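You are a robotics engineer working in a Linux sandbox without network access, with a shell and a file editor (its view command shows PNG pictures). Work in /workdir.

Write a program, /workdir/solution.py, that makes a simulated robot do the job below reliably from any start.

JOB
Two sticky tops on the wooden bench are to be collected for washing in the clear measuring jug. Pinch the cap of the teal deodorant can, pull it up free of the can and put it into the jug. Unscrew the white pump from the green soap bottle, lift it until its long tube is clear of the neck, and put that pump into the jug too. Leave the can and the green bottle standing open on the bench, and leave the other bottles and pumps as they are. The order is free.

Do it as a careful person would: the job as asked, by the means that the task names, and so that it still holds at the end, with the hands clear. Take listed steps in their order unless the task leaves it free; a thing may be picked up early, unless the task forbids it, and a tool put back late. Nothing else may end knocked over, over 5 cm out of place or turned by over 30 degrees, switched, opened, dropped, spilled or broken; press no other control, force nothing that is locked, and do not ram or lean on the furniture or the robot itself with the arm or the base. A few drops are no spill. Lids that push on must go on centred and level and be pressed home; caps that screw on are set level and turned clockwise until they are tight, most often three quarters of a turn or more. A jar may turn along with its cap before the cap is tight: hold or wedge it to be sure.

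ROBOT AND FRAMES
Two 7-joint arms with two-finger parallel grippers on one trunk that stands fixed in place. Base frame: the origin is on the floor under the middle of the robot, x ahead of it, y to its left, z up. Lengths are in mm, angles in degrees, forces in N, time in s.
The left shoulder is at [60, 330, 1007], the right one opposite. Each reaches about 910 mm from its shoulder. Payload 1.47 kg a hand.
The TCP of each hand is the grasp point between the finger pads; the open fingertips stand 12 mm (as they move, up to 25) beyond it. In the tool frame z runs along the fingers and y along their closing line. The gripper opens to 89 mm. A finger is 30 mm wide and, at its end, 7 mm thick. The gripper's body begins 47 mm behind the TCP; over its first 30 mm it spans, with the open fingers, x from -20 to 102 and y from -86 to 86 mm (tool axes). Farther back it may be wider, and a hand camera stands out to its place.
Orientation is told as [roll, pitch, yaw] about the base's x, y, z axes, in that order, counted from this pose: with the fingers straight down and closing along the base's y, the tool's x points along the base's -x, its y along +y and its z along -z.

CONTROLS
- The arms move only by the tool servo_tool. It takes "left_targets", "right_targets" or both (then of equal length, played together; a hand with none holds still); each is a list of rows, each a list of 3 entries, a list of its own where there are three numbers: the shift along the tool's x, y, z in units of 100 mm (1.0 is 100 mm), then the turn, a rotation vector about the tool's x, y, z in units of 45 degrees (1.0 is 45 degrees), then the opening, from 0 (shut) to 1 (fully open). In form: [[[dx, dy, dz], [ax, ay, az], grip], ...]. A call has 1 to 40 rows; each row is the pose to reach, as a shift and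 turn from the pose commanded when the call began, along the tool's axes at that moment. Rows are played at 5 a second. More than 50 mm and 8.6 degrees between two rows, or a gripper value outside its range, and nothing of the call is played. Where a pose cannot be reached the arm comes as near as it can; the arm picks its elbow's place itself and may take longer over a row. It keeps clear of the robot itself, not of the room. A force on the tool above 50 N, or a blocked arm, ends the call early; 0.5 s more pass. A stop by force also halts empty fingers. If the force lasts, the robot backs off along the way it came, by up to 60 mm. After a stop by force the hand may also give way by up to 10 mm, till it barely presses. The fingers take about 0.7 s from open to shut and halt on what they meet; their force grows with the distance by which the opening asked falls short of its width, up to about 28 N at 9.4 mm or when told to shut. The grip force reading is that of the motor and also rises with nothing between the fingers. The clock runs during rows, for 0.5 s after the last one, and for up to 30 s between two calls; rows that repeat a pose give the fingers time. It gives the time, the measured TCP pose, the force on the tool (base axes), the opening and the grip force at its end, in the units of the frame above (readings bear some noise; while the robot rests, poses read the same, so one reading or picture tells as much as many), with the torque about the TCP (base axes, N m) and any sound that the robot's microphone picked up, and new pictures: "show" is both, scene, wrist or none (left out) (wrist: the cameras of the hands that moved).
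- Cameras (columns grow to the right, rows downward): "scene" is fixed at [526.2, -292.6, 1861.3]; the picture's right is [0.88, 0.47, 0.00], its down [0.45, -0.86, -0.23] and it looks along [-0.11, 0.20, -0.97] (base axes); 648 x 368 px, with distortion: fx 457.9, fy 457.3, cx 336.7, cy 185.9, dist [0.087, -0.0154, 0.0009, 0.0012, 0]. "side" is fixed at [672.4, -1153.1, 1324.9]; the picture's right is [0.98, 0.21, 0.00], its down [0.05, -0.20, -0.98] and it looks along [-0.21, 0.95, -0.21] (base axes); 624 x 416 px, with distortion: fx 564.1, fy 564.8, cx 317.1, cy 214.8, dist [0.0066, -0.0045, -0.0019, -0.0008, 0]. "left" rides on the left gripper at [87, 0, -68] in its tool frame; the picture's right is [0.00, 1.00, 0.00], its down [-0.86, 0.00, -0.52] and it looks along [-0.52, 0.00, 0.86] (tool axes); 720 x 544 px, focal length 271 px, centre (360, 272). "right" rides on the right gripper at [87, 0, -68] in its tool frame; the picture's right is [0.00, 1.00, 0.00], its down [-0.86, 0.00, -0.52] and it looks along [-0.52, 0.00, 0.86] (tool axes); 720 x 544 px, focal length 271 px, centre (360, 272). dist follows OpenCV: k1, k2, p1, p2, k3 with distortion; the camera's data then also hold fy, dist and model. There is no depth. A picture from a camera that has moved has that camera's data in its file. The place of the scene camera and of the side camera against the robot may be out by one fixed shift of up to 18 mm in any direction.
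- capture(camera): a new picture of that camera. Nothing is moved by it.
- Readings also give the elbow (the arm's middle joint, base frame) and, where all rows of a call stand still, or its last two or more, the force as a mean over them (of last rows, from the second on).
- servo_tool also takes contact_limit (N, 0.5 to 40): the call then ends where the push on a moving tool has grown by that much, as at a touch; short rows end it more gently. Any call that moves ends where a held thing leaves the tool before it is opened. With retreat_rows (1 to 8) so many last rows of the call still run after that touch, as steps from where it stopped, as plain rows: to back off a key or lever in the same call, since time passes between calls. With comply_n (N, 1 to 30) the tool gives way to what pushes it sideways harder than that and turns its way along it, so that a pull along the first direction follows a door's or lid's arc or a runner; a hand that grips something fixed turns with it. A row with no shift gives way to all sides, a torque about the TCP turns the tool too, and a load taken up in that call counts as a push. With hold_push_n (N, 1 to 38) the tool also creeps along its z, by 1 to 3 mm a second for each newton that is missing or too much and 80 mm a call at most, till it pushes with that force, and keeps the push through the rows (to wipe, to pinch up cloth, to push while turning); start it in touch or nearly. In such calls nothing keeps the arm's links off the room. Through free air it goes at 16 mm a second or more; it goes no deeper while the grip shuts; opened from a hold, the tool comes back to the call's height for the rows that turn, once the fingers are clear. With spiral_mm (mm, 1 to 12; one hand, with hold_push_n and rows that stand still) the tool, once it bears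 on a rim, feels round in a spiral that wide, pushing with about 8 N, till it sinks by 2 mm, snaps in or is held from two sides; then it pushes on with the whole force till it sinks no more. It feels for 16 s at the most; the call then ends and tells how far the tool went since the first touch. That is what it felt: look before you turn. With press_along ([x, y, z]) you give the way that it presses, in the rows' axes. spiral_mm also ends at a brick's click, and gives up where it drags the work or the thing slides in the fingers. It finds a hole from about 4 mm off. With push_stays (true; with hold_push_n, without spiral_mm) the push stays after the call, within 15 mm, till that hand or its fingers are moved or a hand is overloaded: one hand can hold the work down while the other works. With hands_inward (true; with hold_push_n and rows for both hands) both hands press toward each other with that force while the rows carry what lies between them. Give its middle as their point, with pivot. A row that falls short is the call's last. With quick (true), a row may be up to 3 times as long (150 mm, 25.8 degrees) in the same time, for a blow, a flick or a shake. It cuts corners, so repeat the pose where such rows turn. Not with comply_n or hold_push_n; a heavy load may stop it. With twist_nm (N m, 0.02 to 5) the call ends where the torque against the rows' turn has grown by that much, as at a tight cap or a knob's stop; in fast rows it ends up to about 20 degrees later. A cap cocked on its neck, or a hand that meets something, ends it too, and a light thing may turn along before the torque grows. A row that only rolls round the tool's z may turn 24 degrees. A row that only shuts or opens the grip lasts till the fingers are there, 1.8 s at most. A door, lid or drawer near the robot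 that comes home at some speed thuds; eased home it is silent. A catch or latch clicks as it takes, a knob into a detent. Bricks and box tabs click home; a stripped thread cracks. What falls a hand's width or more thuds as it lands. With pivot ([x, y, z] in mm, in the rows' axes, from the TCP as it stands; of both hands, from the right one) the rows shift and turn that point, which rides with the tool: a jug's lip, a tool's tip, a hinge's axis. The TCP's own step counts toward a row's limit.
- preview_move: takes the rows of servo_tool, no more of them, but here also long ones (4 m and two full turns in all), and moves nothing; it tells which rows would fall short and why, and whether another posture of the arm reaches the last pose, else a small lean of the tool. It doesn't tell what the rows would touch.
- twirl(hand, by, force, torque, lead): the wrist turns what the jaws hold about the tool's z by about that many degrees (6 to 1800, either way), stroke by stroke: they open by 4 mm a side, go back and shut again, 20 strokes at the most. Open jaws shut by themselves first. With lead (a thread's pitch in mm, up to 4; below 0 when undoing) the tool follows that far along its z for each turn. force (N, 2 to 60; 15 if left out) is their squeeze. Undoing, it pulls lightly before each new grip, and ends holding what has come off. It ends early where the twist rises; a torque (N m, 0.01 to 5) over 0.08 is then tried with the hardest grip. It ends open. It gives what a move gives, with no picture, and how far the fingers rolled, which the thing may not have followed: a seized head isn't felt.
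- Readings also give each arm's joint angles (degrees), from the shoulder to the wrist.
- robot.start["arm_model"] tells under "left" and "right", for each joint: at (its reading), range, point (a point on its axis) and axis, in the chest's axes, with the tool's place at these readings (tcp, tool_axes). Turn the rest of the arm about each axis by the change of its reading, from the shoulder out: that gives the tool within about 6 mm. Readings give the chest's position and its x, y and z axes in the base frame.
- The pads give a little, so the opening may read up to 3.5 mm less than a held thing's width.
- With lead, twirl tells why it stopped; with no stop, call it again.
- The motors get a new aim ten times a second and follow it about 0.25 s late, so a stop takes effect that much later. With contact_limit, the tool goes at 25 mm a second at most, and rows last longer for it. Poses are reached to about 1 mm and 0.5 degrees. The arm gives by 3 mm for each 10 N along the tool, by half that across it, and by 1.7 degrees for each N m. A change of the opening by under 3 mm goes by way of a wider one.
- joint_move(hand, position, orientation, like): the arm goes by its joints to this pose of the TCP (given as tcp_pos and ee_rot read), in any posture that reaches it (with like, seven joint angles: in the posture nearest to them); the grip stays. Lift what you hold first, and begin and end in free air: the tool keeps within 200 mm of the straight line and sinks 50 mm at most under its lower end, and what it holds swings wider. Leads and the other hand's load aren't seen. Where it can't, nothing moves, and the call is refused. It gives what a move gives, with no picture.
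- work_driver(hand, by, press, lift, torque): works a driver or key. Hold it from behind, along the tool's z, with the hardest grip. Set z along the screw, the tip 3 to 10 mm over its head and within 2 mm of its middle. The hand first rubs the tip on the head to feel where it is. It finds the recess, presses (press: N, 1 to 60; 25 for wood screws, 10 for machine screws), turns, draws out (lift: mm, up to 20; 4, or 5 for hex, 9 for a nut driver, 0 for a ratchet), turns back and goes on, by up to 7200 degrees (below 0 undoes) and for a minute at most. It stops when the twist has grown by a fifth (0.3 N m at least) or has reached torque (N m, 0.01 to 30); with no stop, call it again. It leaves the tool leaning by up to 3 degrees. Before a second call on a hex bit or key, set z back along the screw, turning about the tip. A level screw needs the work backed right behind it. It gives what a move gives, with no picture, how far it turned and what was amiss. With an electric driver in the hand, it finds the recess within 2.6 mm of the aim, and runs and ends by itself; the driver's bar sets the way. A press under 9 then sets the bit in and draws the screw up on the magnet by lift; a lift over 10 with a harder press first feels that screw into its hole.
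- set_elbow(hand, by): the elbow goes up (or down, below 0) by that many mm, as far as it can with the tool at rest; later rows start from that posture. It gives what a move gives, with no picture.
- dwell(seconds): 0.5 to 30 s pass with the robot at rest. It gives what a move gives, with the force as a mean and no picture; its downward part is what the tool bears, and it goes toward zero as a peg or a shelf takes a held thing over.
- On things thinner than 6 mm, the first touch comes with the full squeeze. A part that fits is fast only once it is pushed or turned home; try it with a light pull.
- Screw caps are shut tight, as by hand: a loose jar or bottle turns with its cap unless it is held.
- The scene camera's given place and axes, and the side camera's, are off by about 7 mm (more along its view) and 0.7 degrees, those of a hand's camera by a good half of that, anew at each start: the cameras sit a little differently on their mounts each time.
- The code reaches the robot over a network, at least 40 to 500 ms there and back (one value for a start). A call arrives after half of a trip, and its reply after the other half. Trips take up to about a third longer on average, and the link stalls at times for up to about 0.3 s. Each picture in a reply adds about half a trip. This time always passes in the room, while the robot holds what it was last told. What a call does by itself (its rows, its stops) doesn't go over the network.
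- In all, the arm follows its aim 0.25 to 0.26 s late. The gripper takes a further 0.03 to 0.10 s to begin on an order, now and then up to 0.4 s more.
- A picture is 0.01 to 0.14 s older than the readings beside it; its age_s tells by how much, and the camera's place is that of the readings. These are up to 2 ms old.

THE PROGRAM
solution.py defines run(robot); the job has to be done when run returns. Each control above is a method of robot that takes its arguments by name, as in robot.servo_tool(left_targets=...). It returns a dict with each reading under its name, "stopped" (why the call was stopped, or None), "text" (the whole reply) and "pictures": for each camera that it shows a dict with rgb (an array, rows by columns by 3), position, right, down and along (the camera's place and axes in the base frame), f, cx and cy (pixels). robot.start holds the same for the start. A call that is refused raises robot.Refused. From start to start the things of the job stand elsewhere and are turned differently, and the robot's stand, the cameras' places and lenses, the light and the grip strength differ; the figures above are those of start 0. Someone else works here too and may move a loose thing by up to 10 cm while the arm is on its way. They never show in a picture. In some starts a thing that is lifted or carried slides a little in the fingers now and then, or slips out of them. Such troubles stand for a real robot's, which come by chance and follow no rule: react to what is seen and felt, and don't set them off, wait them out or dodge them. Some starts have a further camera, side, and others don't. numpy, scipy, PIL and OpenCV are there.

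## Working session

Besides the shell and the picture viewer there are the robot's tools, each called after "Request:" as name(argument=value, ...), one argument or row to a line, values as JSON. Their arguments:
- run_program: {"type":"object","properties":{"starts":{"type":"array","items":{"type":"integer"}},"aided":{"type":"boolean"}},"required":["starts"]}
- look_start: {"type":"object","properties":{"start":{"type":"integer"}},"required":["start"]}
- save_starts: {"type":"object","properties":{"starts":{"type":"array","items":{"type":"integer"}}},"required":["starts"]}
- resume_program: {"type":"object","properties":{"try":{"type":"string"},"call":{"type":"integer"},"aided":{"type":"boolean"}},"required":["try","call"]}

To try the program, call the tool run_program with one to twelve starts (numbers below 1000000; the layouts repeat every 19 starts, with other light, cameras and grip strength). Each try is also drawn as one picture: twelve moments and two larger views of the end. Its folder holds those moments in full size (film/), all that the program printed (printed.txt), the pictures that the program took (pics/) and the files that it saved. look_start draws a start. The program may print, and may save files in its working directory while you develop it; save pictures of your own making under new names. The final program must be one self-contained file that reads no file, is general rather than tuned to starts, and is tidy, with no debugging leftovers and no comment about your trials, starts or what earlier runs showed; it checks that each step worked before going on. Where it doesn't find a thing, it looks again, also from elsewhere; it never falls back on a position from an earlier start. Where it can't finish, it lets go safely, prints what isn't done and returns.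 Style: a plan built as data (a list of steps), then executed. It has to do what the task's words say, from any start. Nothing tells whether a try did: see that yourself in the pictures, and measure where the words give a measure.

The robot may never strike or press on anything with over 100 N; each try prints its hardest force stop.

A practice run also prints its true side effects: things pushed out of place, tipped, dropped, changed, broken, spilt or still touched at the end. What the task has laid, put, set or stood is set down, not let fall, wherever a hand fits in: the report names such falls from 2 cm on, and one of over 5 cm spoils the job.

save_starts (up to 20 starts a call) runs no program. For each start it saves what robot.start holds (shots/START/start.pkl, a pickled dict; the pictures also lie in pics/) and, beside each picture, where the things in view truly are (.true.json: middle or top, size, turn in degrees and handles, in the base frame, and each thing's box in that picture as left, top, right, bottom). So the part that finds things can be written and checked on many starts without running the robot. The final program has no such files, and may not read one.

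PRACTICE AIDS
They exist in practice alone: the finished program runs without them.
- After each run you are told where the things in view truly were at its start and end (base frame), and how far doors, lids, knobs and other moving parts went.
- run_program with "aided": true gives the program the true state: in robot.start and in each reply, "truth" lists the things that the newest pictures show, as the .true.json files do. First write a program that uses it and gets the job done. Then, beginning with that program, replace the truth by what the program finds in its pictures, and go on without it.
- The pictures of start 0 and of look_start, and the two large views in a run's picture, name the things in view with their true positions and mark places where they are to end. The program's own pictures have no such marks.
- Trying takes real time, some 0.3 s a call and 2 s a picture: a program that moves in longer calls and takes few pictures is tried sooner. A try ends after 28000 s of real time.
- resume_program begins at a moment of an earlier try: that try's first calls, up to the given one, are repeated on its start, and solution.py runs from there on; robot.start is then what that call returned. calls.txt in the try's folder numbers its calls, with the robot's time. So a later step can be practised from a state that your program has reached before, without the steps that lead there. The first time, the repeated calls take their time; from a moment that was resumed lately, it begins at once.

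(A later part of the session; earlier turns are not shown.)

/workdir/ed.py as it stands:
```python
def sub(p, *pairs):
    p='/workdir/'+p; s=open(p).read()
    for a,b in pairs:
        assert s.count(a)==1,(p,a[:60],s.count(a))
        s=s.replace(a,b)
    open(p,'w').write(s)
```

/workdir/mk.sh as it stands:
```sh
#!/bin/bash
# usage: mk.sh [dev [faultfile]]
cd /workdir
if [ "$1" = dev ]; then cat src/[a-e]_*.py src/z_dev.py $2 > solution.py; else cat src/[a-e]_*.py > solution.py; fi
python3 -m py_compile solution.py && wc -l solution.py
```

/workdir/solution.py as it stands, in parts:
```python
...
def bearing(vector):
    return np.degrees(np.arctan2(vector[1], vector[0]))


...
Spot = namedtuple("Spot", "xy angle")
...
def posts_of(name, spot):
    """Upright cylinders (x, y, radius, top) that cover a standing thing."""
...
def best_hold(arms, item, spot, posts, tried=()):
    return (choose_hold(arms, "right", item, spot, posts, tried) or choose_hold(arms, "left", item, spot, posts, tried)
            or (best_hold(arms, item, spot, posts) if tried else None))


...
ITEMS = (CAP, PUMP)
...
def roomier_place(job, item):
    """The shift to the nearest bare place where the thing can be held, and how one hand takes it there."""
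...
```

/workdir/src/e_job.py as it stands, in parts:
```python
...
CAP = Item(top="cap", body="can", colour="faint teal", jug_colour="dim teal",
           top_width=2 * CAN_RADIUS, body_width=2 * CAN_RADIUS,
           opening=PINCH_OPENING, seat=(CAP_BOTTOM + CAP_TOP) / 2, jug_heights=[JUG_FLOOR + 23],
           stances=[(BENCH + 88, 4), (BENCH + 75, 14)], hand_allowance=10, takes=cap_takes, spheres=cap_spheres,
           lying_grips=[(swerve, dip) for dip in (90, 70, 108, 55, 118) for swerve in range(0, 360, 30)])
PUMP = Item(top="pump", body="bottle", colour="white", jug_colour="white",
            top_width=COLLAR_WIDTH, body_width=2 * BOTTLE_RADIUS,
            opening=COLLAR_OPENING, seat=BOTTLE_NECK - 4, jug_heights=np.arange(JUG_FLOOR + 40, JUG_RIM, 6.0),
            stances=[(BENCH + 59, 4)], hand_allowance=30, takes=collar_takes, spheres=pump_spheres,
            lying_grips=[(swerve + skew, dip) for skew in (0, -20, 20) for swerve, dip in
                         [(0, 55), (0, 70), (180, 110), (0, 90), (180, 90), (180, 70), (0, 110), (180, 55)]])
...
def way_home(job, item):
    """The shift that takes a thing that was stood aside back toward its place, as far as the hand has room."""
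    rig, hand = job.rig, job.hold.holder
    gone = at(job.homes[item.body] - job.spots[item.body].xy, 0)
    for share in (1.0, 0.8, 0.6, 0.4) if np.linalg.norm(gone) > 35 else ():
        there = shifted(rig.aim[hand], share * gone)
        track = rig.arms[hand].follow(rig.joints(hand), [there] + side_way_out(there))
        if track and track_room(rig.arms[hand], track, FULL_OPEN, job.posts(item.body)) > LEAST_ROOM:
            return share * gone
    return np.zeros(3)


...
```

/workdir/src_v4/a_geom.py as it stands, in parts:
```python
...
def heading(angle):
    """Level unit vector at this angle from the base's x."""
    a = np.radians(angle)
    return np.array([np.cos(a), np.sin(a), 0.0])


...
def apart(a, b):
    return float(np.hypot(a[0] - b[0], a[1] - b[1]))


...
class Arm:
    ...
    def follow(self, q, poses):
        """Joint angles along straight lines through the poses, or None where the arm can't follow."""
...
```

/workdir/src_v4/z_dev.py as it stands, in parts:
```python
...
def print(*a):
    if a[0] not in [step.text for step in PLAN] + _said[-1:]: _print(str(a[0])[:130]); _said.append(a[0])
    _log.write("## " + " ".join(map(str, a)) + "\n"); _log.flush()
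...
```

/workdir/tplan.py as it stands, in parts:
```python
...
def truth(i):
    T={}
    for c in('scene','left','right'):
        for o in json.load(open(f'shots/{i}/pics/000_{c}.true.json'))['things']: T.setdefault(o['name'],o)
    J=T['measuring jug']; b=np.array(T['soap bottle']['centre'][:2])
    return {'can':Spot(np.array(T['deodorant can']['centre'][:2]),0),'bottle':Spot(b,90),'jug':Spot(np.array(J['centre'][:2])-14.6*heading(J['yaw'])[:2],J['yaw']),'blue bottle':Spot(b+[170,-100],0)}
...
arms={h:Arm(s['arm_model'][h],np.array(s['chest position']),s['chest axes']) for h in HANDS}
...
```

Request:
run_program(
  starts=[897580,616933,200131,194648,843956,537791,499887,661480,644782,832503,196229,99701],
)

```text
start 897580: the program ran to its end; ended at 229 s after 120 calls; force stops 0; side effects: none; picture: runs/022_start897580/film.png
truly, at the start (base frame, mm): deodorant can middle [415.0, -387.0, 927.0], turned -131.0 degrees; lid middle [415.0, -387.0, 994.0], turned -131.0 degrees; measuring jug middle [558.0, -20.0, 922.0], turned 131.0 degrees; soap bottle middle [550.0, 130.0, 906.0], turned 90.0 degrees; soap pump middle [550.0, 130.0, 915.0], turned 90.0 degrees; soap pump head middle [550.0, 137.0, 990.0], slid to -0.0 (shut 0.0, open 12.0)
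truly, at the end (base frame, mm): deodorant can middle [416.0, -387.0, 927.0], turned -132.0 degrees; lid middle [566.0, -9.0, 875.0], turned -142.0 degrees; measuring jug middle [558.0, -20.0, 922.0], turned 131.0 degrees; soap bottle middle [550.0, 130.0, 906.0], turned 89.0 degrees; soap pump middle [567.0, -38.0, 897.0], turned -95.0 degrees
truly, parts that move: soap pump head slides from 0 (shut) to 12 (open) mm: -0 at the start, -0 to -0 on the way, -0 at the end; top drawer chest drawer slides from 0 (shut) to 575 (open) mm: 0 at the start, 0 to 0 on the way, 0 at the end; pump sleeve turns from 0 (shut) to 360 (open) degrees: 0 at the start, 0 to 0 on the way, 0 at the end; cleaning cupboard drawer slides from 0 (shut) to 575 (open) mm: 0 at the start, 0 to 0 on the way, 0 at the end
find the can and the jug
make room to hold the can
hold the can
pinch the cap
pull the cap up off the can
leave the can standing
put the cap into the jug
see that the cap is in the jug
find the green bottle and the jug
make room to hold the bottle
hold the bottle
grip the collar of the pump
unscrew the pump and lift its tube clear
leave the bottle standing
put the pump into the jug
see that the pump is in the jug
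Done: the cap is in the jug.
Done: the pump is in the jug.

start 616933: the program ran to its end; ended at 214 s after 128 calls; force stops 0; side effects: none; picture: runs/022_start616933/film.png
truly, at the start (base frame, mm): deodorant can middle [696.0, -231.0, 927.0], turned -125.0 degrees; lid middle [696.0, -231.0, 994.0], turned -125.0 degrees; measuring jug middle [502.0, 32.0, 922.0], turned 64.0 degrees; soap bottle middle [500.0, 180.0, 906.0], turned 90.0 degrees; soap pump middle [500.0, 180.0, 915.0], turned 90.0 degrees; soap pump head middle [500.0, 187.0, 990.0], slid to -0.0 (shut 0.0, open 12.0)
truly, at the end (base frame, mm): deodorant can middle [697.0, -230.0, 927.0], turned -126.0 degrees; lid middle [509.0, 5.0, 878.0], turned -137.0 degrees; measuring jug middle [502.0, 32.0, 922.0], turned 64.0 degrees; soap bottle middle [500.0, 179.0, 906.0], turned 89.0 degrees; soap pump middle [487.0, 19.0, 898.0], turned 151.0 degrees
truly, parts that move: soap pump head slides from 0 (shut) to 12 (open) mm: -0 at the start, -0 to -0 on the way, -0 at the end; pump sleeve turns from 0 (shut) to 360 (open) degrees: -0 at the start, -0 to -0 on the way, 0 at the end; pump sleeve turns from 0 (shut) to 360 (open) degrees: 0 at the start, 0 to 0 on the way, 0 at the end; pump sleeve turns from 0 (shut) to 360 (open) degrees: -0 at the start, -0 to -0 on the way, -0 at the end; pump sleeve turns from 0 (shut) to 360 (open) degrees: 0 at the start, 0 to 0 on the way, 0 at the end
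find the can and the jug
make room to hold the can
hold the can
pinch the cap
pull the cap up off the can
leave the can standing
put the cap into the jug
see that the cap is in the jug
find the green bottle and the jug
make room to hold the bottle
hold the bottle
grip the collar of the pump
unscrew the pump and lift its tube clear
leave the bottle standing
put the pump into the jug
see that the pump is in the jug
Done: the cap is in the jug.
Done: the pump is in the jug.

start 200131: the program ran to its end; ended at 249 s after 134 calls; force stops 0; side effects: none; picture: runs/022_start200131/film.png
truly, at the start (base frame, mm): deodorant can middle [575.0, -356.0, 927.0], turned 56.0 degrees; lid middle [575.0, -356.0, 994.0], turned 56.0 degrees; measuring jug middle [411.0, -206.0, 922.0], turned 5.0 degrees; soap bottle middle [500.0, 180.0, 906.0], turned 90.0 degrees; soap pump middle [500.0, 180.0, 915.0], turned 90.0 degrees; soap pump head middle [500.0, 187.0, 990.0], slid to -0.0 (shut 0.0, open 12.0)
truly, at the end (base frame, mm): deodorant can middle [574.0, -355.0, 927.0], turned 56.0 degrees; lid middle [396.0, -225.0, 878.0], turned 58.0 degrees; measuring jug middle [411.0, -206.0, 922.0], turned 5.0 degrees; soap bottle middle [500.0, 181.0, 906.0], turned 90.0 degrees; soap pump middle [401.0, -204.0, 895.0], turned -13.0 degrees; soap pump head middle [356.0, -210.0, 956.0], slid to -0.0 (shut 0.0, open 12.0)
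truly, parts that move: soap pump head slides from 0 (shut) to 12 (open) mm: -0 at the start, -0 to -0 on the way, -0 at the end; second drawer chest drawer slides from 0 (shut) to 575 (open) mm: 0 at the start, 0 to 0 on the way, 0 at the end; pump sleeve turns from 0 (shut) to 360 (open) degrees: 0 at the start, 0 to 0 on the way, 0 at the end
find the can and the jug
make room to hold the can
hold the can
pinch the cap
pull the cap up off the can
leave the can standing
put the cap into the jug
see that the cap is in the jug
find the green bottle and the jug
make room to hold the bottle
hold the bottle
grip the collar of the pump
unscrew the pump and lift its tube clear
leave the bottle standing
put the pump into the jug
see that the pump is in the jug
Done: the cap is in the jug.
Done: the pump is in the jug.

start 194648: the program ran to its end; ended at 259 s after 117 calls; force stops 0; side effects: none; picture: runs/022_start194648/film.png
truly, at the start (base frame, mm): deodorant can middle [479.0, -315.0, 927.0], turned 106.0 degrees; lid middle [479.0, -315.0, 994.0], turned 106.0 degrees; measuring jug middle [487.0, 58.0, 922.0], turned -120.0 degrees; soap bottle middle [500.0, 230.0, 906.0], turned 90.0 degrees; soap pump middle [500.0, 230.0, 915.0], turned 90.0 degrees; soap pump head middle [500.0, 237.0, 990.0], slid to -0.0 (shut 0.0, open 12.0); soap bottle middle [670.0, 130.0, 906.0], turned -90.0 degrees
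truly, at the end (base frame, mm): deodorant can middle [476.0, -315.0, 927.0], turned 107.0 degrees; lid middle [493.0, 94.0, 875.0], turned 96.0 degrees; measuring jug middle [487.0, 58.0, 922.0], turned -120.0 degrees; soap bottle middle [501.0, 228.0, 906.0], turned 88.0 degrees; soap pump middle [496.0, 65.0, 897.0], turned -91.0 degrees
truly, parts that move: soap pump head slides from 0 (shut) to 12 (open) mm: -0 at the start, -0 to -0 on the way, -0 at the end; second drawer chest drawer slides from 0 (shut) to 575 (open) mm: 0 at the start, 0 to 0 on the way, 0 at the end; pump sleeve turns from 0 (shut) to 360 (open) degrees: 0 at the start, 0 to 0 on the way, 0 at the end; pump sleeve turns from 0 (shut) to 360 (open) degrees: 0 at the start, 0 to 0 on the way, 0 at the end; pump sleeve turns from 0 (shut) to 360 (open) degrees: -0 at the start, -0 to -0 on the way, -0 at the end; pump sleeve turns from 0 (shut) to 360 (open) degrees: 0 at the start, 0 to 0 on the way, 0 at the end
find the can and the jug
make room to hold the can
hold the can
pinch the cap
pull the cap up off the can
leave the can standing
put the cap into the jug
see that the cap is in the jug
find the green bottle and the jug
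make room to hold the bottle
hold the bottle
grip the collar of the pump
unscrew the pump and lift its tube clear
leave the bottle standing
put the pump into the jug
see that the pump is in the jug
Done: the cap is in the jug.
Done: the pump is in the jug.

start 843956: the program ran to its end; ended at 196 s after 119 calls; force stops 0; side effects: none; picture: runs/022_start843956/film.png
truly, at the start (base frame, mm): deodorant can middle [582.0, -186.0, 927.0], turned 29.0 degrees; lid middle [582.0, -186.0, 994.0], turned 29.0 degrees; measuring jug middle [414.0, -8.0, 922.0], turned 121.0 degrees; soap bottle middle [500.0, 180.0, 906.0], turned 90.0 degrees; soap pump middle [500.0, 180.0, 915.0], turned 90.0 degrees; soap pump head middle [500.0, 187.0, 990.0], slid to -0.0 (shut 0.0, open 12.0); soap bottle middle [670.0, 80.0, 906.0], turned -90.0 degrees
truly, at the end (base frame, mm): deodorant can middle [582.0, -186.0, 927.0], turned 29.0 degrees; lid middle [437.0, -35.0, 878.0], turned 53.0 degrees; measuring jug middle [414.0, -8.0, 922.0], turned 121.0 degrees; soap bottle middle [501.0, 181.0, 906.0], turned 91.0 degrees; soap pump middle [415.0, -15.0, 897.0], turned 179.0 degrees
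truly, parts that move: soap pump head slides from 0 (shut) to 12 (open) mm: -0 at the start, -0 to -0 on the way, -0 at the end; second drawer chest drawer slides from 0 (shut) to 575 (open) mm: 0 at the start, 0 to 0 on the way, 0 at the end; pump sleeve turns from 0 (shut) to 360 (open) degrees: 0 at the start, 0 to 0 on the way, 0 at the end; pump sleeve turns from 0 (shut) to 360 (open) degrees: 0 at the start, 0 to 0 on the way, 0 at the end; pump sleeve turns from 0 (shut) to 360 (open) degrees: -0 at the start, -0 to -0 on the way, -0 at the end
find the can and the jug
make room to hold the can
hold the can
pinch the cap
pull the cap up off the can
leave the can standing
put the cap into the jug
see that the cap is in the jug
find the green bottle and the jug
make room to hold the bottle
hold the bottle
grip the collar of the pump
unscrew the pump and lift its tube clear
leave the bottle standing
put the pump into the jug
see that the pump is in the jug
Done: the cap is in the jug.
Done: the pump is in the jug.

start 537791: the program ran to its end; ended at 219 s after 128 calls; force stops 0; side effects: none; picture: runs/022_start537791/film.png
truly, at the start (base frame, mm): deodorant can middle [550.0, -366.0, 927.0], turned 7.0 degrees; lid middle [550.0, -366.0, 994.0], turned 7.0 degrees; measuring jug middle [398.0, -50.0, 922.0], turned 171.0 degrees; soap bottle middle [500.0, 180.0, 906.0], turned 90.0 degrees; soap pump middle [500.0, 180.0, 915.0], turned 90.0 degrees; soap pump head middle [500.0, 187.0, 990.0], slid to -0.0 (shut 0.0, open 12.0); soap bottle middle [670.0, 80.0, 906.0], turned -90.0 degrees; soap pump middle [692.0, -41.0, 866.0], turned -30.0 degrees; soap pump head middle [793.0, 219.0, 990.0], slid to -0.0 (shut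 0.0, open 12.0); soap pump head middle [660.0, -110.0, 864.0], slid to -0.0 (shut 0.0, open 12.0); bottle cap middle [760.0, 360.0, 1048.0], turned -100.0 degrees; soap pump middle [800.0, 220.0, 915.0], turned -170.0 degrees
truly, at the end (base frame, mm): deodorant can middle [550.0, -366.0, 927.0], turned 7.0 degrees; lid middle [411.0, -71.0, 878.0], turned 11.0 degrees; measuring jug middle [398.0, -50.0, 922.0], turned 171.0 degrees; soap bottle middle [499.0, 179.0, 906.0], turned 90.0 degrees; soap pump middle [391.0, -51.0, 906.0], turned 1.0 degrees
truly, parts that move: soap pump head slides from 0 (shut) to 12 (open) mm: -0 at the start, -0 to -0 on the way, -0 at the end; second drawer chest drawer slides from 0 (shut) to 575 (open) mm: 0 at the start, 0 to 0 on the way, 0 at the end; pump sleeve turns from 0 (shut) to 360 (open) degrees: -0 at the start, -0 to -0 on the way, -0 at the end; pump sleeve turns from 0 (shut) to 360 (open) degrees: 0 at the start, 0 to 0 on the way, 0 at the end; pump sleeve turns from 0 (shut) to 360 (open) degrees: -0 at the start, -0 to -0 on the way, 0 at the end; pump sleeve turns from 0 (shut) to 360 (open) degrees: 0 at the start, 0 to 0 on the way, 0 at the end; pump sleeve turns from 0 (shut) to 360 (open) degrees: -0 at the start, -0 to -0 on the way, -0 at the end
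find the can and the jug
make room to hold the can
hold the can
pinch the cap
pull the cap up off the can
leave the can standing
put the cap into the jug
see that the cap is in the jug
find the green bottle and the jug
make room to hold the bottle
hold the bottle
grip the collar of the pump
unscrew the pump and lift its tube clear
leave the bottle standing
put the pump into the jug
see that the pump is in the jug
Done: the cap is in the jug.
Done: the pump is in the jug.

start 499887: the program ran to its end; ended at 235 s after 131 calls; force stops 0; side effects: none; picture: runs/022_start499887/film.png
truly, at the start (base frame, mm): deodorant can middle [479.0, -197.0, 927.0], turned -155.0 degrees; lid middle [479.0, -197.0, 994.0], turned -155.0 degrees; measuring jug middle [398.0, 39.0, 922.0], turned 9.0 degrees; soap bottle middle [500.0, 230.0, 906.0], turned 90.0 degrees; soap pump middle [500.0, 230.0, 915.0], turned 90.0 degrees; soap pump head middle [500.0, 237.0, 990.0], slid to -0.0 (shut 0.0, open 12.0)
truly, at the end (base frame, mm): deodorant can middle [477.0, -196.0, 927.0], turned -154.0 degrees; lid middle [384.0, 58.0, 875.0], turned -168.0 degrees; measuring jug middle [398.0, 39.0, 922.0], turned 9.0 degrees; soap bottle middle [501.0, 233.0, 906.0], turned 97.0 degrees; soap pump middle [396.0, 32.0, 899.0], turned -171.0 degrees; bottle cap middle [760.0, 410.0, 1048.0], turned -100.0 degrees
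truly, parts that move: soap pump head slides from 0 (shut) to 12 (open) mm: -0 at the start, -0 to -0 on the way, -0 at the end; second drawer chest drawer slides from 0 (shut) to 575 (open) mm: 0 at the start, 0 to 0 on the way, 0 at the end; pump sleeve turns from 0 (shut) to 360 (open) degrees: 0 at the start, 0 to 138 on the way, 138 at the end; pump sleeve turns from 0 (shut) to 360 (open) degrees: -0 at the start, -0 to -0 on the way, -0 at the end; pump sleeve turns from 0 (shut) to 360 (open) degrees: 0 at the start, 0 to 0 on the way, 0 at the end; pump sleeve turns from 0 (shut) to 360 (open) degrees: 0 at the start, 0 to 0 on the way, 0 at the end; pump sleeve turns from 0 (shut) to 360 (open) degrees: -0 at the start, -0 to -0 on the way, -0 at the end; pump sleeve turns from 0 (shut) to 360 (open) degrees: -0 at the start, -0 to -0 on the way, -0 at the end
find the can and the jug
make room to hold the can
hold the can
pinch the cap
pull the cap up off the can
leave the can standing
put the cap into the jug
see that the cap is in the jug
find the green bottle and the jug
make room to hold the bottle
hold the bottle
grip the collar of the pump
unscrew the pump and lift its tube clear
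leave the bottle standing
put the pump into the jug
see that the pump is in the jug
Done: the cap is in the jug.
Done: the pump is in the jug.

start 661480: the program ran to its end; ended at 197 s after 115 calls; force stops 0; side effects: none; picture: runs/022_start661480/film.png
truly, at the start (base frame, mm): deodorant can middle [582.0, -186.0, 927.0], turned 29.0 degrees; lid middle [582.0, -186.0, 994.0], turned 29.0 degrees; measuring jug middle [414.0, -8.0, 922.0], turned 121.0 degrees; soap bottle middle [500.0, 180.0, 906.0], turned 90.0 degrees; soap pump middle [500.0, 180.0, 915.0], turned 90.0 degrees; soap pump head middle [500.0, 187.0, 990.0], slid to -0.0 (shut 0.0, open 12.0)
truly, at the end (base frame, mm): deodorant can middle [578.0, -186.0, 927.0], turned 30.0 degrees; lid middle [424.0, -34.0, 878.0], turned 48.0 degrees; measuring jug middle [414.0, -8.0, 922.0], turned 121.0 degrees; soap bottle middle [500.0, 181.0, 906.0], turned 90.0 degrees; soap pump middle [424.0, 1.0, 907.0], turned -93.0 degrees
truly, parts that move: soap pump head slides from 0 (shut) to 12 (open) mm: -0 at the start, -0 to -0 on the way, -0 at the end; second drawer chest drawer slides from 0 (shut) to 575 (open) mm: 0 at the start, 0 to 0 on the way, 0 at the end; pump sleeve turns from 0 (shut) to 360 (open) degrees: 0 at the start, 0 to 0 on the way, 0 at the end; pump sleeve turns from 0 (shut) to 360 (open) degrees: 0 at the start, 0 to 0 on the way, 0 at the end; pump sleeve turns from 0 (shut) to 360 (open) degrees: -0 at the start, -0 to -0 on the way, -0 at the end
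find the can and the jug
make room to hold the can
hold the can
pinch the cap
pull the cap up off the can
leave the can standing
put the cap into the jug
see that the cap is in the jug
find the green bottle and the jug
make room to hold the bottle
hold the bottle
grip the collar of the pump
unscrew the pump and lift its tube clear
leave the bottle standing
put the pump into the jug
see that the pump is in the jug
Done: the cap is in the jug.
Done: the pump is in the jug.

start 644782: the program ran to its end; ended at 249 s after 148 calls; force stops 0; side effects: none; picture: runs/022_start644782/film.png
truly, at the start (base frame, mm): deodorant can middle [612.0, -409.0, 927.0], turned 56.0 degrees; lid middle [612.0, -409.0, 994.0], turned 56.0 degrees; measuring jug middle [511.0, -17.0, 922.0], turned 153.0 degrees; soap bottle middle [550.0, 130.0, 906.0], turned 90.0 degrees; soap pump middle [550.0, 130.0, 915.0], turned 90.0 degrees; soap pump head middle [550.0, 137.0, 990.0], slid to -0.0 (shut 0.0, open 12.0)
truly, at the end (base frame, mm): deodorant can middle [613.0, -365.0, 927.0], turned 56.0 degrees; lid middle [521.0, -23.0, 875.0], turned 56.0 degrees; measuring jug middle [511.0, -17.0, 922.0], turned 153.0 degrees; soap bottle middle [550.0, 130.0, 906.0], turned 90.0 degrees; soap pump middle [525.0, -46.0, 907.0], turned 95.0 degrees
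truly, parts that move: soap pump head slides from 0 (shut) to 12 (open) mm: -0 at the start, -0 to -0 on the way, -0 at the end; top drawer chest drawer slides from 0 (shut) to 575 (open) mm: 0 at the start, 0 to 0 on the way, 0 at the end; pump sleeve turns from 0 (shut) to 360 (open) degrees: 0 at the start, 0 to 0 on the way, 0 at the end; second drawer chest drawer slides from 0 (shut) to 575 (open) mm: 0 at the start, 0 to 0 on the way, 0 at the end; cleaning cupboard drawer slides from 0 (shut) to 575 (open) mm: 0 at the start, 0 to 0 on the way, 0 at the end; pump sleeve turns from 0 (shut) to 360 (open) degrees: 0 at the start, 0 to 0 on the way, 0 at the end; pump sleeve turns from 0 (shut) to 360 (open) degrees: -0 at the start, -0 to -0 on the way, -0 at the end; pump sleeve turns from 0 (shut) to 360 (open) degrees: 0 at the start, 0 to 0 on the way, 0 at the end
find the can and the jug
make room to hold the can
hold the can
pinch the cap
pull the cap up off the can
leave the can standing
put the cap into the jug
see that the cap is in the jug
find the green bottle and the jug
make room to hold the bottle
hold the bottle
grip the collar of the pump
unscrew the pump and lift its tube clear
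leave the bottle standing
put the pump into the jug
see that the pump is in the jug
Done: the cap is in the jug.
Done: the pump is in the jug.

start 832503: the program ran to its end; ended at 213 s after 132 calls; force stops 0; side effects: none; picture: runs/022_start832503/film.png
truly, at the start (base frame, mm): deodorant can middle [454.0, -263.0, 927.0], turned -78.0 degrees; lid middle [454.0, -263.0, 994.0], turned -78.0 degrees; measuring jug middle [501.0, -154.0, 922.0], turned 3.0 degrees; soap bottle middle [500.0, 130.0, 906.0], turned 90.0 degrees; soap pump middle [500.0, 130.0, 915.0], turned 90.0 degrees; soap pump head middle [500.0, 137.0, 990.0], slid to -0.0 (shut 0.0, open 12.0)
truly, at the end (base frame, mm): deodorant can middle [456.0, -264.0, 927.0], turned -78.0 degrees; lid middle [488.0, -135.0, 875.0], turned -93.0 degrees; measuring jug middle [501.0, -154.0, 922.0], turned 3.0 degrees; soap bottle middle [501.0, 129.0, 906.0], turned 91.0 degrees; soap pump middle [483.0, -177.0, 907.0], turned 78.0 degrees
truly, parts that move: soap pump head slides from 0 (shut) to 12 (open) mm: -0 at the start, -0 to -0 on the way, -0 at the end; cleaning cupboard drawer slides from 0 (shut) to 575 (open) mm: 0 at the start, 0 to 0 on the way, 0 at the end; pump sleeve turns from 0 (shut) to 360 (open) degrees: -0 at the start, -0 to -0 on the way, 0 at the end; pump sleeve turns from 0 (shut) to 360 (open) degrees: 0 at the start, 0 to 0 on the way, 0 at the end; pump sleeve turns from 0 (shut) to 360 (open) degrees: -0 at the start, -0 to -0 on the way, -0 at the end
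find the can and the jug
make room to hold the can
hold the can
pinch the cap
pull the cap up off the can
leave the can standing
put the cap into the jug
see that the cap is in the jug
find the green bottle and the jug
make room to hold the bottle
hold the bottle
grip the collar of the pump
unscrew the pump and lift its tube clear
leave the bottle standing
put the pump into the jug
see that the pump is in the jug
Done: the cap is in the jug.
Done: the pump is in the jug.

start 196229: the program ran to its end; ended at 219 s after 130 calls; force stops 0; side effects: none; picture: runs/022_start196229/film.png
truly, at the start (base frame, mm): deodorant can middle [479.0, -197.0, 927.0], turned -155.0 degrees; lid middle [479.0, -197.0, 994.0], turned -155.0 degrees; measuring jug middle [398.0, 39.0, 922.0], turned 9.0 degrees; soap bottle middle [500.0, 230.0, 906.0], turned 90.0 degrees; soap pump middle [500.0, 230.0, 915.0], turned 90.0 degrees; soap pump head middle [500.0, 237.0, 990.0], slid to -0.0 (shut 0.0, open 12.0)
truly, at the end (base frame, mm): deodorant can middle [478.0, -196.0, 927.0], turned -154.0 degrees; lid middle [386.0, 57.0, 875.0], turned -169.0 degrees; measuring jug middle [398.0, 39.0, 922.0], turned 9.0 degrees; soap bottle middle [501.0, 231.0, 906.0], turned 90.0 degrees; soap pump middle [383.0, 15.0, 907.0], turned 89.0 degrees; bottle cap middle [760.0, 410.0, 1048.0], turned -100.0 degrees
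truly, parts that move: soap pump head slides from 0 (shut) to 12 (open) mm: -0 at the start, -0 to -0 on the way, -0 at the end; second drawer chest drawer slides from 0 (shut) to 575 (open) mm: 0 at the start, 0 to 0 on the way, 0 at the end; pump sleeve turns from 0 (shut) to 360 (open) degrees: 0 at the start, 0 to 0 on the way, 0 at the end; pump sleeve turns from 0 (shut) to 360 (open) degrees: -0 at the start, -0 to -0 on the way, -0 at the end; pump sleeve turns from 0 (shut) to 360 (open) degrees: 0 at the start, 0 to 0 on the way, 0 at the end; pump sleeve turns from 0 (shut) to 360 (open) degrees: -0 at the start, -0 to -0 on the way, -0 at the end; pump sleeve turns from 0 (shut) to 360 (open) degrees: -0 at the start, -0 to -0 on the way, 0 at the end; pump sleeve turns from 0 (shut) to 360 (open) degrees: 0 at the start, 0 to 0 on the way, 0 at the end
find the can and the jug
make room to hold the can
hold the can
pinch the cap
pull the cap up off the can
leave the can standing
put the cap into the jug
see that the cap is in the jug
find the green bottle and the jug
make room to hold the bottle
hold the bottle
grip the collar of the pump
unscrew the pump and lift its tube clear
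leave the bottle standing
put the pump into the jug
see that the pump is in the jug
Done: the cap is in the jug.
Done: the pump is in the jug.

start 99701: the program ran to its end; ended at 208 s after 133 calls; force stops 0; side effects: none; picture: runs/022_start99701/film.png
truly, at the start (base frame, mm): deodorant can middle [721.0, -203.0, 927.0], turned 84.0 degrees; lid middle [721.0, -203.0, 994.0], turned 84.0 degrees; measuring jug middle [546.0, -143.0, 922.0], turned 93.0 degrees; soap bottle middle [500.0, 180.0, 906.0], turned 90.0 degrees; soap pump middle [500.0, 180.0, 915.0], turned 90.0 degrees; soap pump head middle [500.0, 187.0, 990.0], slid to -0.0 (shut 0.0, open 12.0)
truly, at the end (base frame, mm): deodorant can middle [719.0, -202.0, 927.0], turned 86.0 degrees; lid middle [546.0, -145.0, 875.0], turned 60.0 degrees; measuring jug middle [546.0, -143.0, 922.0], turned 93.0 degrees; soap bottle middle [499.0, 182.0, 906.0], turned 91.0 degrees; soap pump middle [549.0, -165.0, 902.0], turned -96.0 degrees
truly, parts that move: soap pump head slides from 0 (shut) to 12 (open) mm: -0 at the start, -0 to -0 on the way, -0 at the end; pump sleeve turns from 0 (shut) to 360 (open) degrees: -0 at the start, -0 to -0 on the way, 0 at the end; cleaning cupboard drawer slides from 0 (shut) to 575 (open) mm: 0 at the start, 0 to 0 on the way, 0 at the end
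find the can and the jug
make room to hold the can
hold the can
pinch the cap
pull the cap up off the can
leave the can standing
put the cap into the jug
see that the cap is in the jug
find the green bottle and the jug
make room to hold the bottle
hold the bottle
grip the collar of the pump
unscrew the pump and lift its tube clear
leave the bottle standing
put the pump into the jug
see that the pump is in the jug
Done: the cap is in the jug.
Done: the pump is in the jug.
```

View /workdir/runs/022_start499887/film.png

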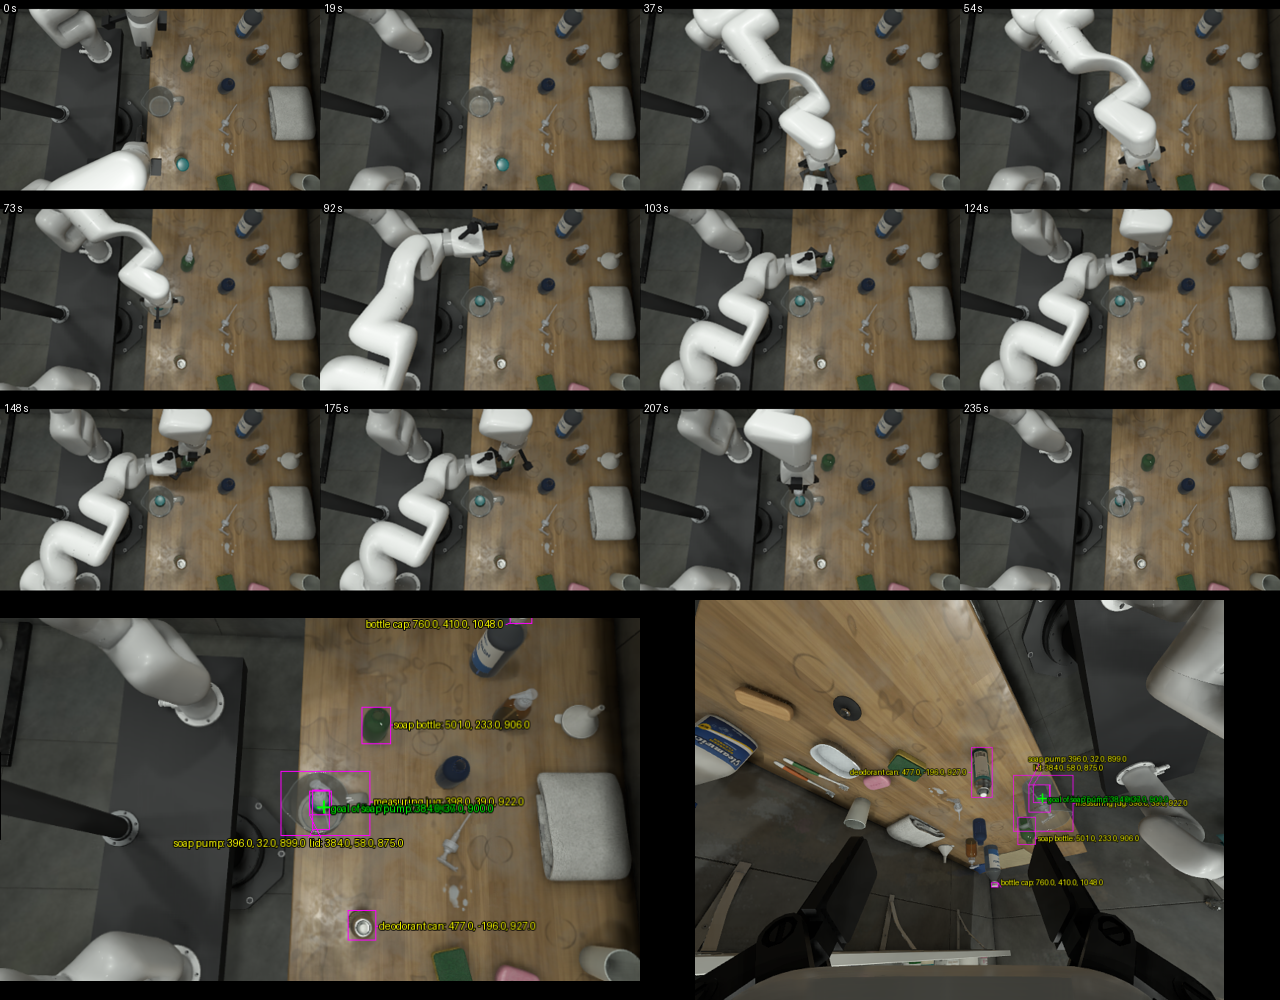

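View /workdir/runs/022_start644782/film.png

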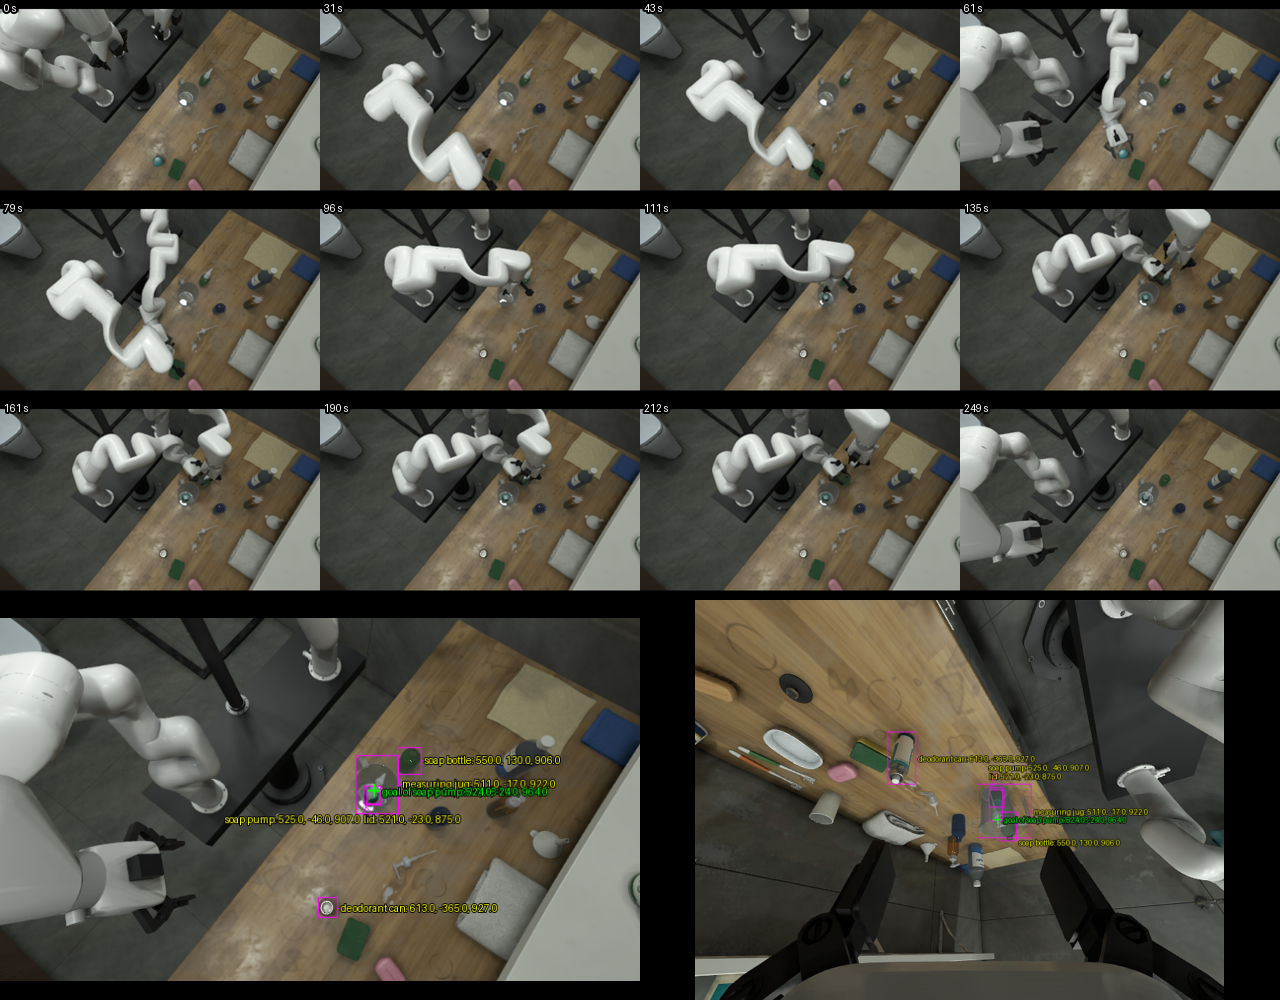

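```bash
cd /workdir; cat src/z_dev.py; cat lg.sh; cat tplan.py
```

```text
# ---- development only
_log = open("log.txt", "w")
_truth = {}
_said = []
_print = print
def print(*a):
    if a[0] not in [step.text for step in PLAN] + _said[-1:]: _print(str(a[0])[:130]); _said.append(a[0])
    _log.write("## " + " ".join(map(str, a)) + "\n"); _log.flush()
def _f(v, n=0): return ",".join(f"{a:.{n}f}" for a in v)
def _note(reply):
    seen = set()
    for o in reply.get("truth") or []:
        n = o["name"]
        if n not in ("deodorant can", "lid", "measuring jug", "soap bottle", "soap pump"): continue
        c = np.array(o["centre"], float)
        if n == "measuring jug": c = c - 14.6 * heading(o["yaw"])
        key = (n, tuple(o["size"]))
        k = sum(1 for s in seen if s[0] == key); seen.add((key, k))
        old = _truth.setdefault(key, [])
        d = [np.linalg.norm(c - p) + 0.3 * abs(o["tilt"] - t) for p, t in old]
        if not d or min(d) > 2.5:
            old.append((c, o["tilt"])); _log.write(f"      TRUE {n} {_f(c)} yaw {o['yaw']} tilt {o['tilt']}\n")
_call = Rig.call
_n = [0]
def _logged(self, control, **arguments):
    reply = _call(self, control, **arguments); _n[0] += 1
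    L = self.reading
    h = arguments.get("hand") or arguments.get("camera") or ("left" if "left_targets" in arguments else "right")
    if control == "capture": _log.write(f"{_n[0]} capture {h}\n")
    else:
        o = OTHER[h]
        ex = [l for l in reply["text"].split("\n") if l and not l.startswith(("left", "right", "time_s", "chest"))]
        _log.write(f"{_n[0]} t{L['time_s']:.0f} {control[:5]} {h[0]} p {_f(L[h+'_tcp_pos'],1)} r {_f(L[h+'_ee_rot'])} F {_f(L[h+'_contact_force'],1)} M {_f(L[h+'_moment'],2)} w {L[h+'_grip_width']} q {_f(L[h+'_joint angles'])} | {_f(L[o+'_contact_force'])} w {L[o+'_grip_width']} {ex or ''}\n")
    _note(reply); _log.flush()
    return reply
Rig.call = _logged
_update = Job.update
def _logged_update(self, views):
    seen = _update(self, views)
    _log.write("      SEEN " + "; ".join(f"{n} {_f(self.spots[n].xy,1)} {self.spots[n].angle:.0f}" for n in seen) + "\n")
    return seen
Job.update = _logged_update
import pickle as _pickle
_metas = []
_view_init = View.__init__
def _logged_view(self, picture, shift, spheres):
    _view_init(self, picture, shift, spheres)
    self.tag = len(_metas)
    _metas.append(dict(n=_n[0], picture={k: v for k, v in picture.items() if k != "rgb"}, shift=shift, spheres=spheres.astype(np.float32),
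                       truth={k: v[-1] for k, v in _truth.items()}))
    _pickle.dump(_metas, open("views.pkl", "wb"))
View.__init__ = _logged_view
_best_patch = best_patch
def best_patch(views, radius, colour, points, earlier=()):
    s, xy = _best_patch(views, radius, colour, points, earlier)
    _log.write(f"      PATCH {colour} n{len(points)} {s:.2f} at {_f(xy)}\n"); return s, xy
_locate = locate
def locate(name, views, last=None):
    xy = _locate(name, views, last)
    if len(views) == 1: _log.write(f"      LAST {name} {xy if xy is None else _f(xy.xy - last.xy)}\n")
    return xy
_run = run
def run(robot):
    _note(robot.start)
    _run(robot)
#!/bin/bash
# lg.sh run 'from' 'to'
sed -n "/$2/,/${3:-NOPE}/p" runs/$1/log.txt | grep -v capture | sed 's/ M [^ ]* / /; s/servo //; s/stopped in row/STOP/; s/: the force on the tool changed.*/ force/; s/blue bottle/blue/' | cut -c1-${4:-140}
import pickle,json,time,sys,glob
for f in sorted(glob.glob('src/[a-e]_*.py')): exec(open(f).read())
np.set_printoptions(precision=0,suppress=True,linewidth=200)
def truth(i):
    T={}
    for c in('scene','left','right'):
        for o in json.load(open(f'shots/{i}/pics/000_{c}.true.json'))['things']: T.setdefault(o['name'],o)
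    J=T['measuring jug']; b=np.array(T['soap bottle']['centre'][:2])
    return {'can':Spot(np.array(T['deodorant can']['centre'][:2]),0),'bottle':Spot(b,90),'jug':Spot(np.array(J['centre'][:2])-14.6*heading(J['yaw'])[:2],J['yaw']),'blue bottle':Spot(b+[170,-100],0)}
s=pickle.load(open('shots/0/start.pkl','rb'))
arms={h:Arm(s['arm_model'][h],np.array(s['chest position']),s['chest axes']) for h in HANDS}
def show(h):
    if h is None: return 'None'
    z=h.body.grasp.R[:,2]; t=h.top.grasp.R
    return f'{h.holder} az {bearing(z):.0f} z {h.body.grasp.p[2]:.0f} room {h.room:.0f} top x {bearing(t[:,0]):.0f} dip {np.degrees(np.arcsin(min(1,-t[2,2]))):.0f}'
if __name__=='__main__':
  for h in HANDS:
    for (x,y,z),az,dip in LOOKOUTS: print(h,arms[h].postures(Pose(np.array([x,SIDE[h]*y,z],float),facing(SIDE[h]*az,dip))))
  for i in range(19):
    T=truth(i); out=[]
    for item in (CAP,PUMP):
        t=time.time(); P=[p for n,sp in T.items() if n!=item.body for p in posts_of(n,sp)]
        out.append(show(best_hold(arms,item,T[item.body],P))+f' {time.time()-t:.1f}s')
    print(i,' | '.join(out))
```

```bash
cd /workdir; cp solution.py v/final_d881.py; ./mk.sh dev; cat > t13.py <<'E'
import sys
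exec(open('tplan.py').read().split("if __name__")[0])
from types import SimpleNamespace as NS
from multiprocessing import Pool
bare=lambda v,p: True
def one(a):
    lay,item,seed=a; item=ITEMS[item]; rng=np.random.default_rng(seed); T=truth(lay)
    T={n:Spot(sp.xy+rng.normal(0,4,2),sp.angle+rng.normal(0,4)) for n,sp in T.items()}
    P=[p for n,sp in T.items() if n!=item.body for p in posts_of(n,sp)]
    t=time.time()
    if best_hold(arms,item,T[item.body],P): return (0,0,0)
    job=NS(rig=NS(arms=arms),spots=T,posts=lambda *a:P,look=lambda:[])
    try: sh,*_=roomier_place(job,item)
    except Setback: return (-1,0,0)
    return (round(np.linalg.norm(sh)),round(bearing(sh)),round(time.time()-t))
if __name__=='__main__':
    from collections import Counter
    with Pool(4) as p:
        for lay,item in ((17,0),(6,1)):
            r=p.map(one,[(lay,item,s) for s in range(40)]); print(lay,Counter(x[:2] for x in r),'max time',max(x[2] for x in r))
E
nproc; OMP_NUM_THREADS=1 python3 t13.py
```

```text
1535 solution.py
2
17 Counter({(44, 90): 19, (30, 135): 17, (30, 90): 2, (44, 135): 1, (70, 90): 1}) max time 60
6 Counter({(30, 45): 18, (44, 45): 17, (30, 0): 3, (0, 0): 1, (70, 45): 1}) max time 9
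```

Request:
run_program(
  starts=[499887],
  aided=true,
)

```text
start 499887: the program ran to its end; ended at 222 s after 126 calls; force stops 0; side effects: none; picture: runs/023_start499887/film.png
truly, at the start (base frame, mm): deodorant can middle [479.0, -197.0, 927.0], turned -155.0 degrees; lid middle [479.0, -197.0, 994.0], turned -155.0 degrees; measuring jug middle [398.0, 39.0, 922.0], turned 9.0 degrees; soap bottle middle [500.0, 230.0, 906.0], turned 90.0 degrees; soap pump middle [500.0, 230.0, 915.0], turned 90.0 degrees; soap pump head middle [500.0, 237.0, 990.0], slid to -0.0 (shut 0.0, open 12.0)
truly, at the end (base frame, mm): deodorant can middle [477.0, -195.0, 927.0], turned -154.0 degrees; lid middle [387.0, 59.0, 875.0], turned -168.0 degrees; measuring jug middle [398.0, 39.0, 922.0], turned 9.0 degrees; soap bottle middle [500.0, 231.0, 906.0], turned 89.0 degrees; soap pump middle [389.0, 30.0, 897.0], turned -90.0 degrees
truly, parts that move: soap pump head slides from 0 (shut) to 12 (open) mm: -0 at the start, -0 to -0 on the way, -0 at the end; second drawer chest drawer slides from 0 (shut) to 575 (open) mm: 0 at the start, 0 to 0 on the way, 0 at the end; pump sleeve turns from 0 (shut) to 360 (open) degrees: 0 at the start, 0 to 0 on the way, 0 at the end; pump sleeve turns from 0 (shut) to 360 (open) degrees: -0 at the start, -0 to -0 on the way, -0 at the end; pump sleeve turns from 0 (shut) to 360 (open) degrees: 0 at the start, 0 to 0 on the way, 0 at the end; pump sleeve turns from 0 (shut) to 360 (open) degrees: -0 at the start, -0 to -0 on the way, 0 at the end; pump sleeve turns from 0 (shut) to 360 (open) degrees: -0 at the start, -0 to -0 on the way, -0 at the end; pump sleeve turns from 0 (shut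) to 360 (open) degrees: -0 at the start, -0 to -0 on the way, 0 at the end
Done: the cap is in the jug.
Done: the pump is in the jug.
```

```bash
cd /workdir; ls runs/022_start499887/pics/*.png | tail -12 | xargs -n1 basename | tr '\n' ' '; ls runs/023_start499887/pics/*.png | tail -12 | xargs -n1 basename| tr '\n' ' '; python3 - <<'E'
import cv2,glob,numpy as np
rows=[]
for r in ('022','023'):
    L=sorted(glob.glob(f'runs/{r}_start499887/pics/*_left.png'))[-4:-2]; R=sorted(glob.glob(f'runs/{r}_start499887/pics/*_right.png'))[-5:-4]
    ims=[]
    for f in L+R:
        im=cv2.imread(f); im=(255*(im/255.)**.7).astype(np.uint8)[110:470,160:560].copy(); cv2.putText(im,r+' '+f.split('/')[-1],(4,16),0,.55,(0,255,255),1); ims.append(im)
    rows.append(np.hstack(ims))
cv2.imwrite('v/t14.png',np.vstack(rows))
E
```

```text
072_right.png 074_left.png 075_right.png 142_left.png 143_right.png 146_left.png 147_right.png 152_right.png 159_left.png 160_right.png 161_left.png 162_right.png 074_right.png 076_left.png 077_right.png 137_left.png 138_right.png 140_left.png 141_right.png 145_right.png 152_left.png 153_right.png 154_left.png 155_right.png 
```

View /workdir/v/t14.png

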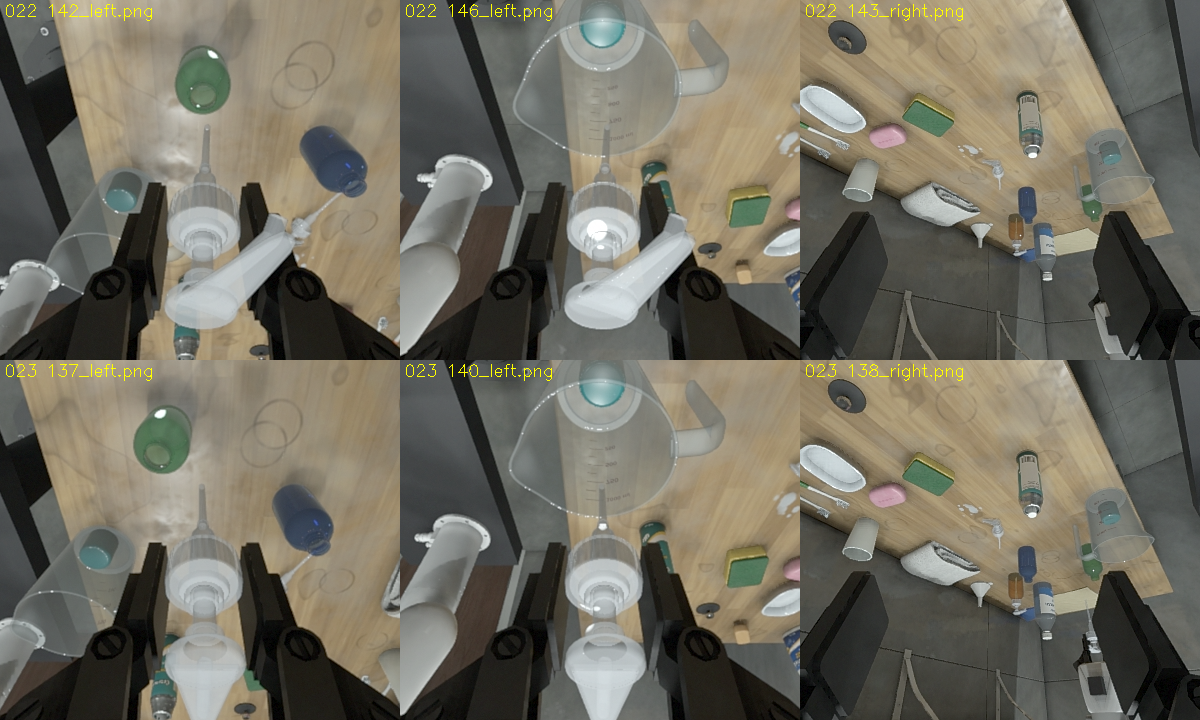

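```bash
cd /workdir; python3 - <<'E'
from ed import sub
sub('src/e_job.py',("(1.0, 0.8, 0.6, 0.4) if np.linalg.norm(gone) > 35","(1.0, 0.8, 0.6, 0.5, 0.4, 0.3, 0.2) if np.linalg.norm(gone) > 35"))
E
cat > t15.py <<'E'
exec(open('tplan.py').read().split("if __name__")[0])
from types import SimpleNamespace as NS
for lay,item,shifts in ((17,CAP,[(44,90),(44,135),(70,90)]),(6,PUMP,[(44,45),(70,45)])):
  for r,a in shifts:
    res=[]
    for seed in range(8):
        rng=np.random.default_rng(seed); T={n:Spot(sp.xy+rng.normal(0,4,2),sp.angle) for n,sp in truth(lay).items()}
        home=T[item.body].xy; T[item.body]=Spot(home+r*heading(a)[:2],T[item.body].angle)
        P=[p for n,sp in T.items() if n!=item.body for p in posts_of(n,sp)]
        h=best_hold(arms,item,T[item.body],P)
        if h is None: res.append(None); continue
        q=arms[h.holder].follow(h.body.q_high,h.body.way_out[::-1]+[h.body.grasp])[-1]
        job=NS(rig=NS(arms=arms,aim={h.holder:h.body.grasp},joints=lambda hand:q),hold=h,homes={item.body:home},spots=T,posts=lambda *a:P)
        res.append(round(apart(T[item.body].xy+way_home(job,item)[:2],home)))
    print(lay,r,a,res)
E
OMP_NUM_THREADS=1 python3 t15.py
```

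```text
17 44 90 [26, 22, 31, 44, 26, 31, 22, 26]
17 44 135 [22, 18, 22, 35, 22, 22, 18, 22]
17 70 90 [0, 0, 28, 42, 70, 28, 0, 0]
6 44 45 [18, 22, 31, 18, 0, 18, 31, 18]
6 70 45 [42, 56, 35, 49, 35, 42, 56, 42]
```

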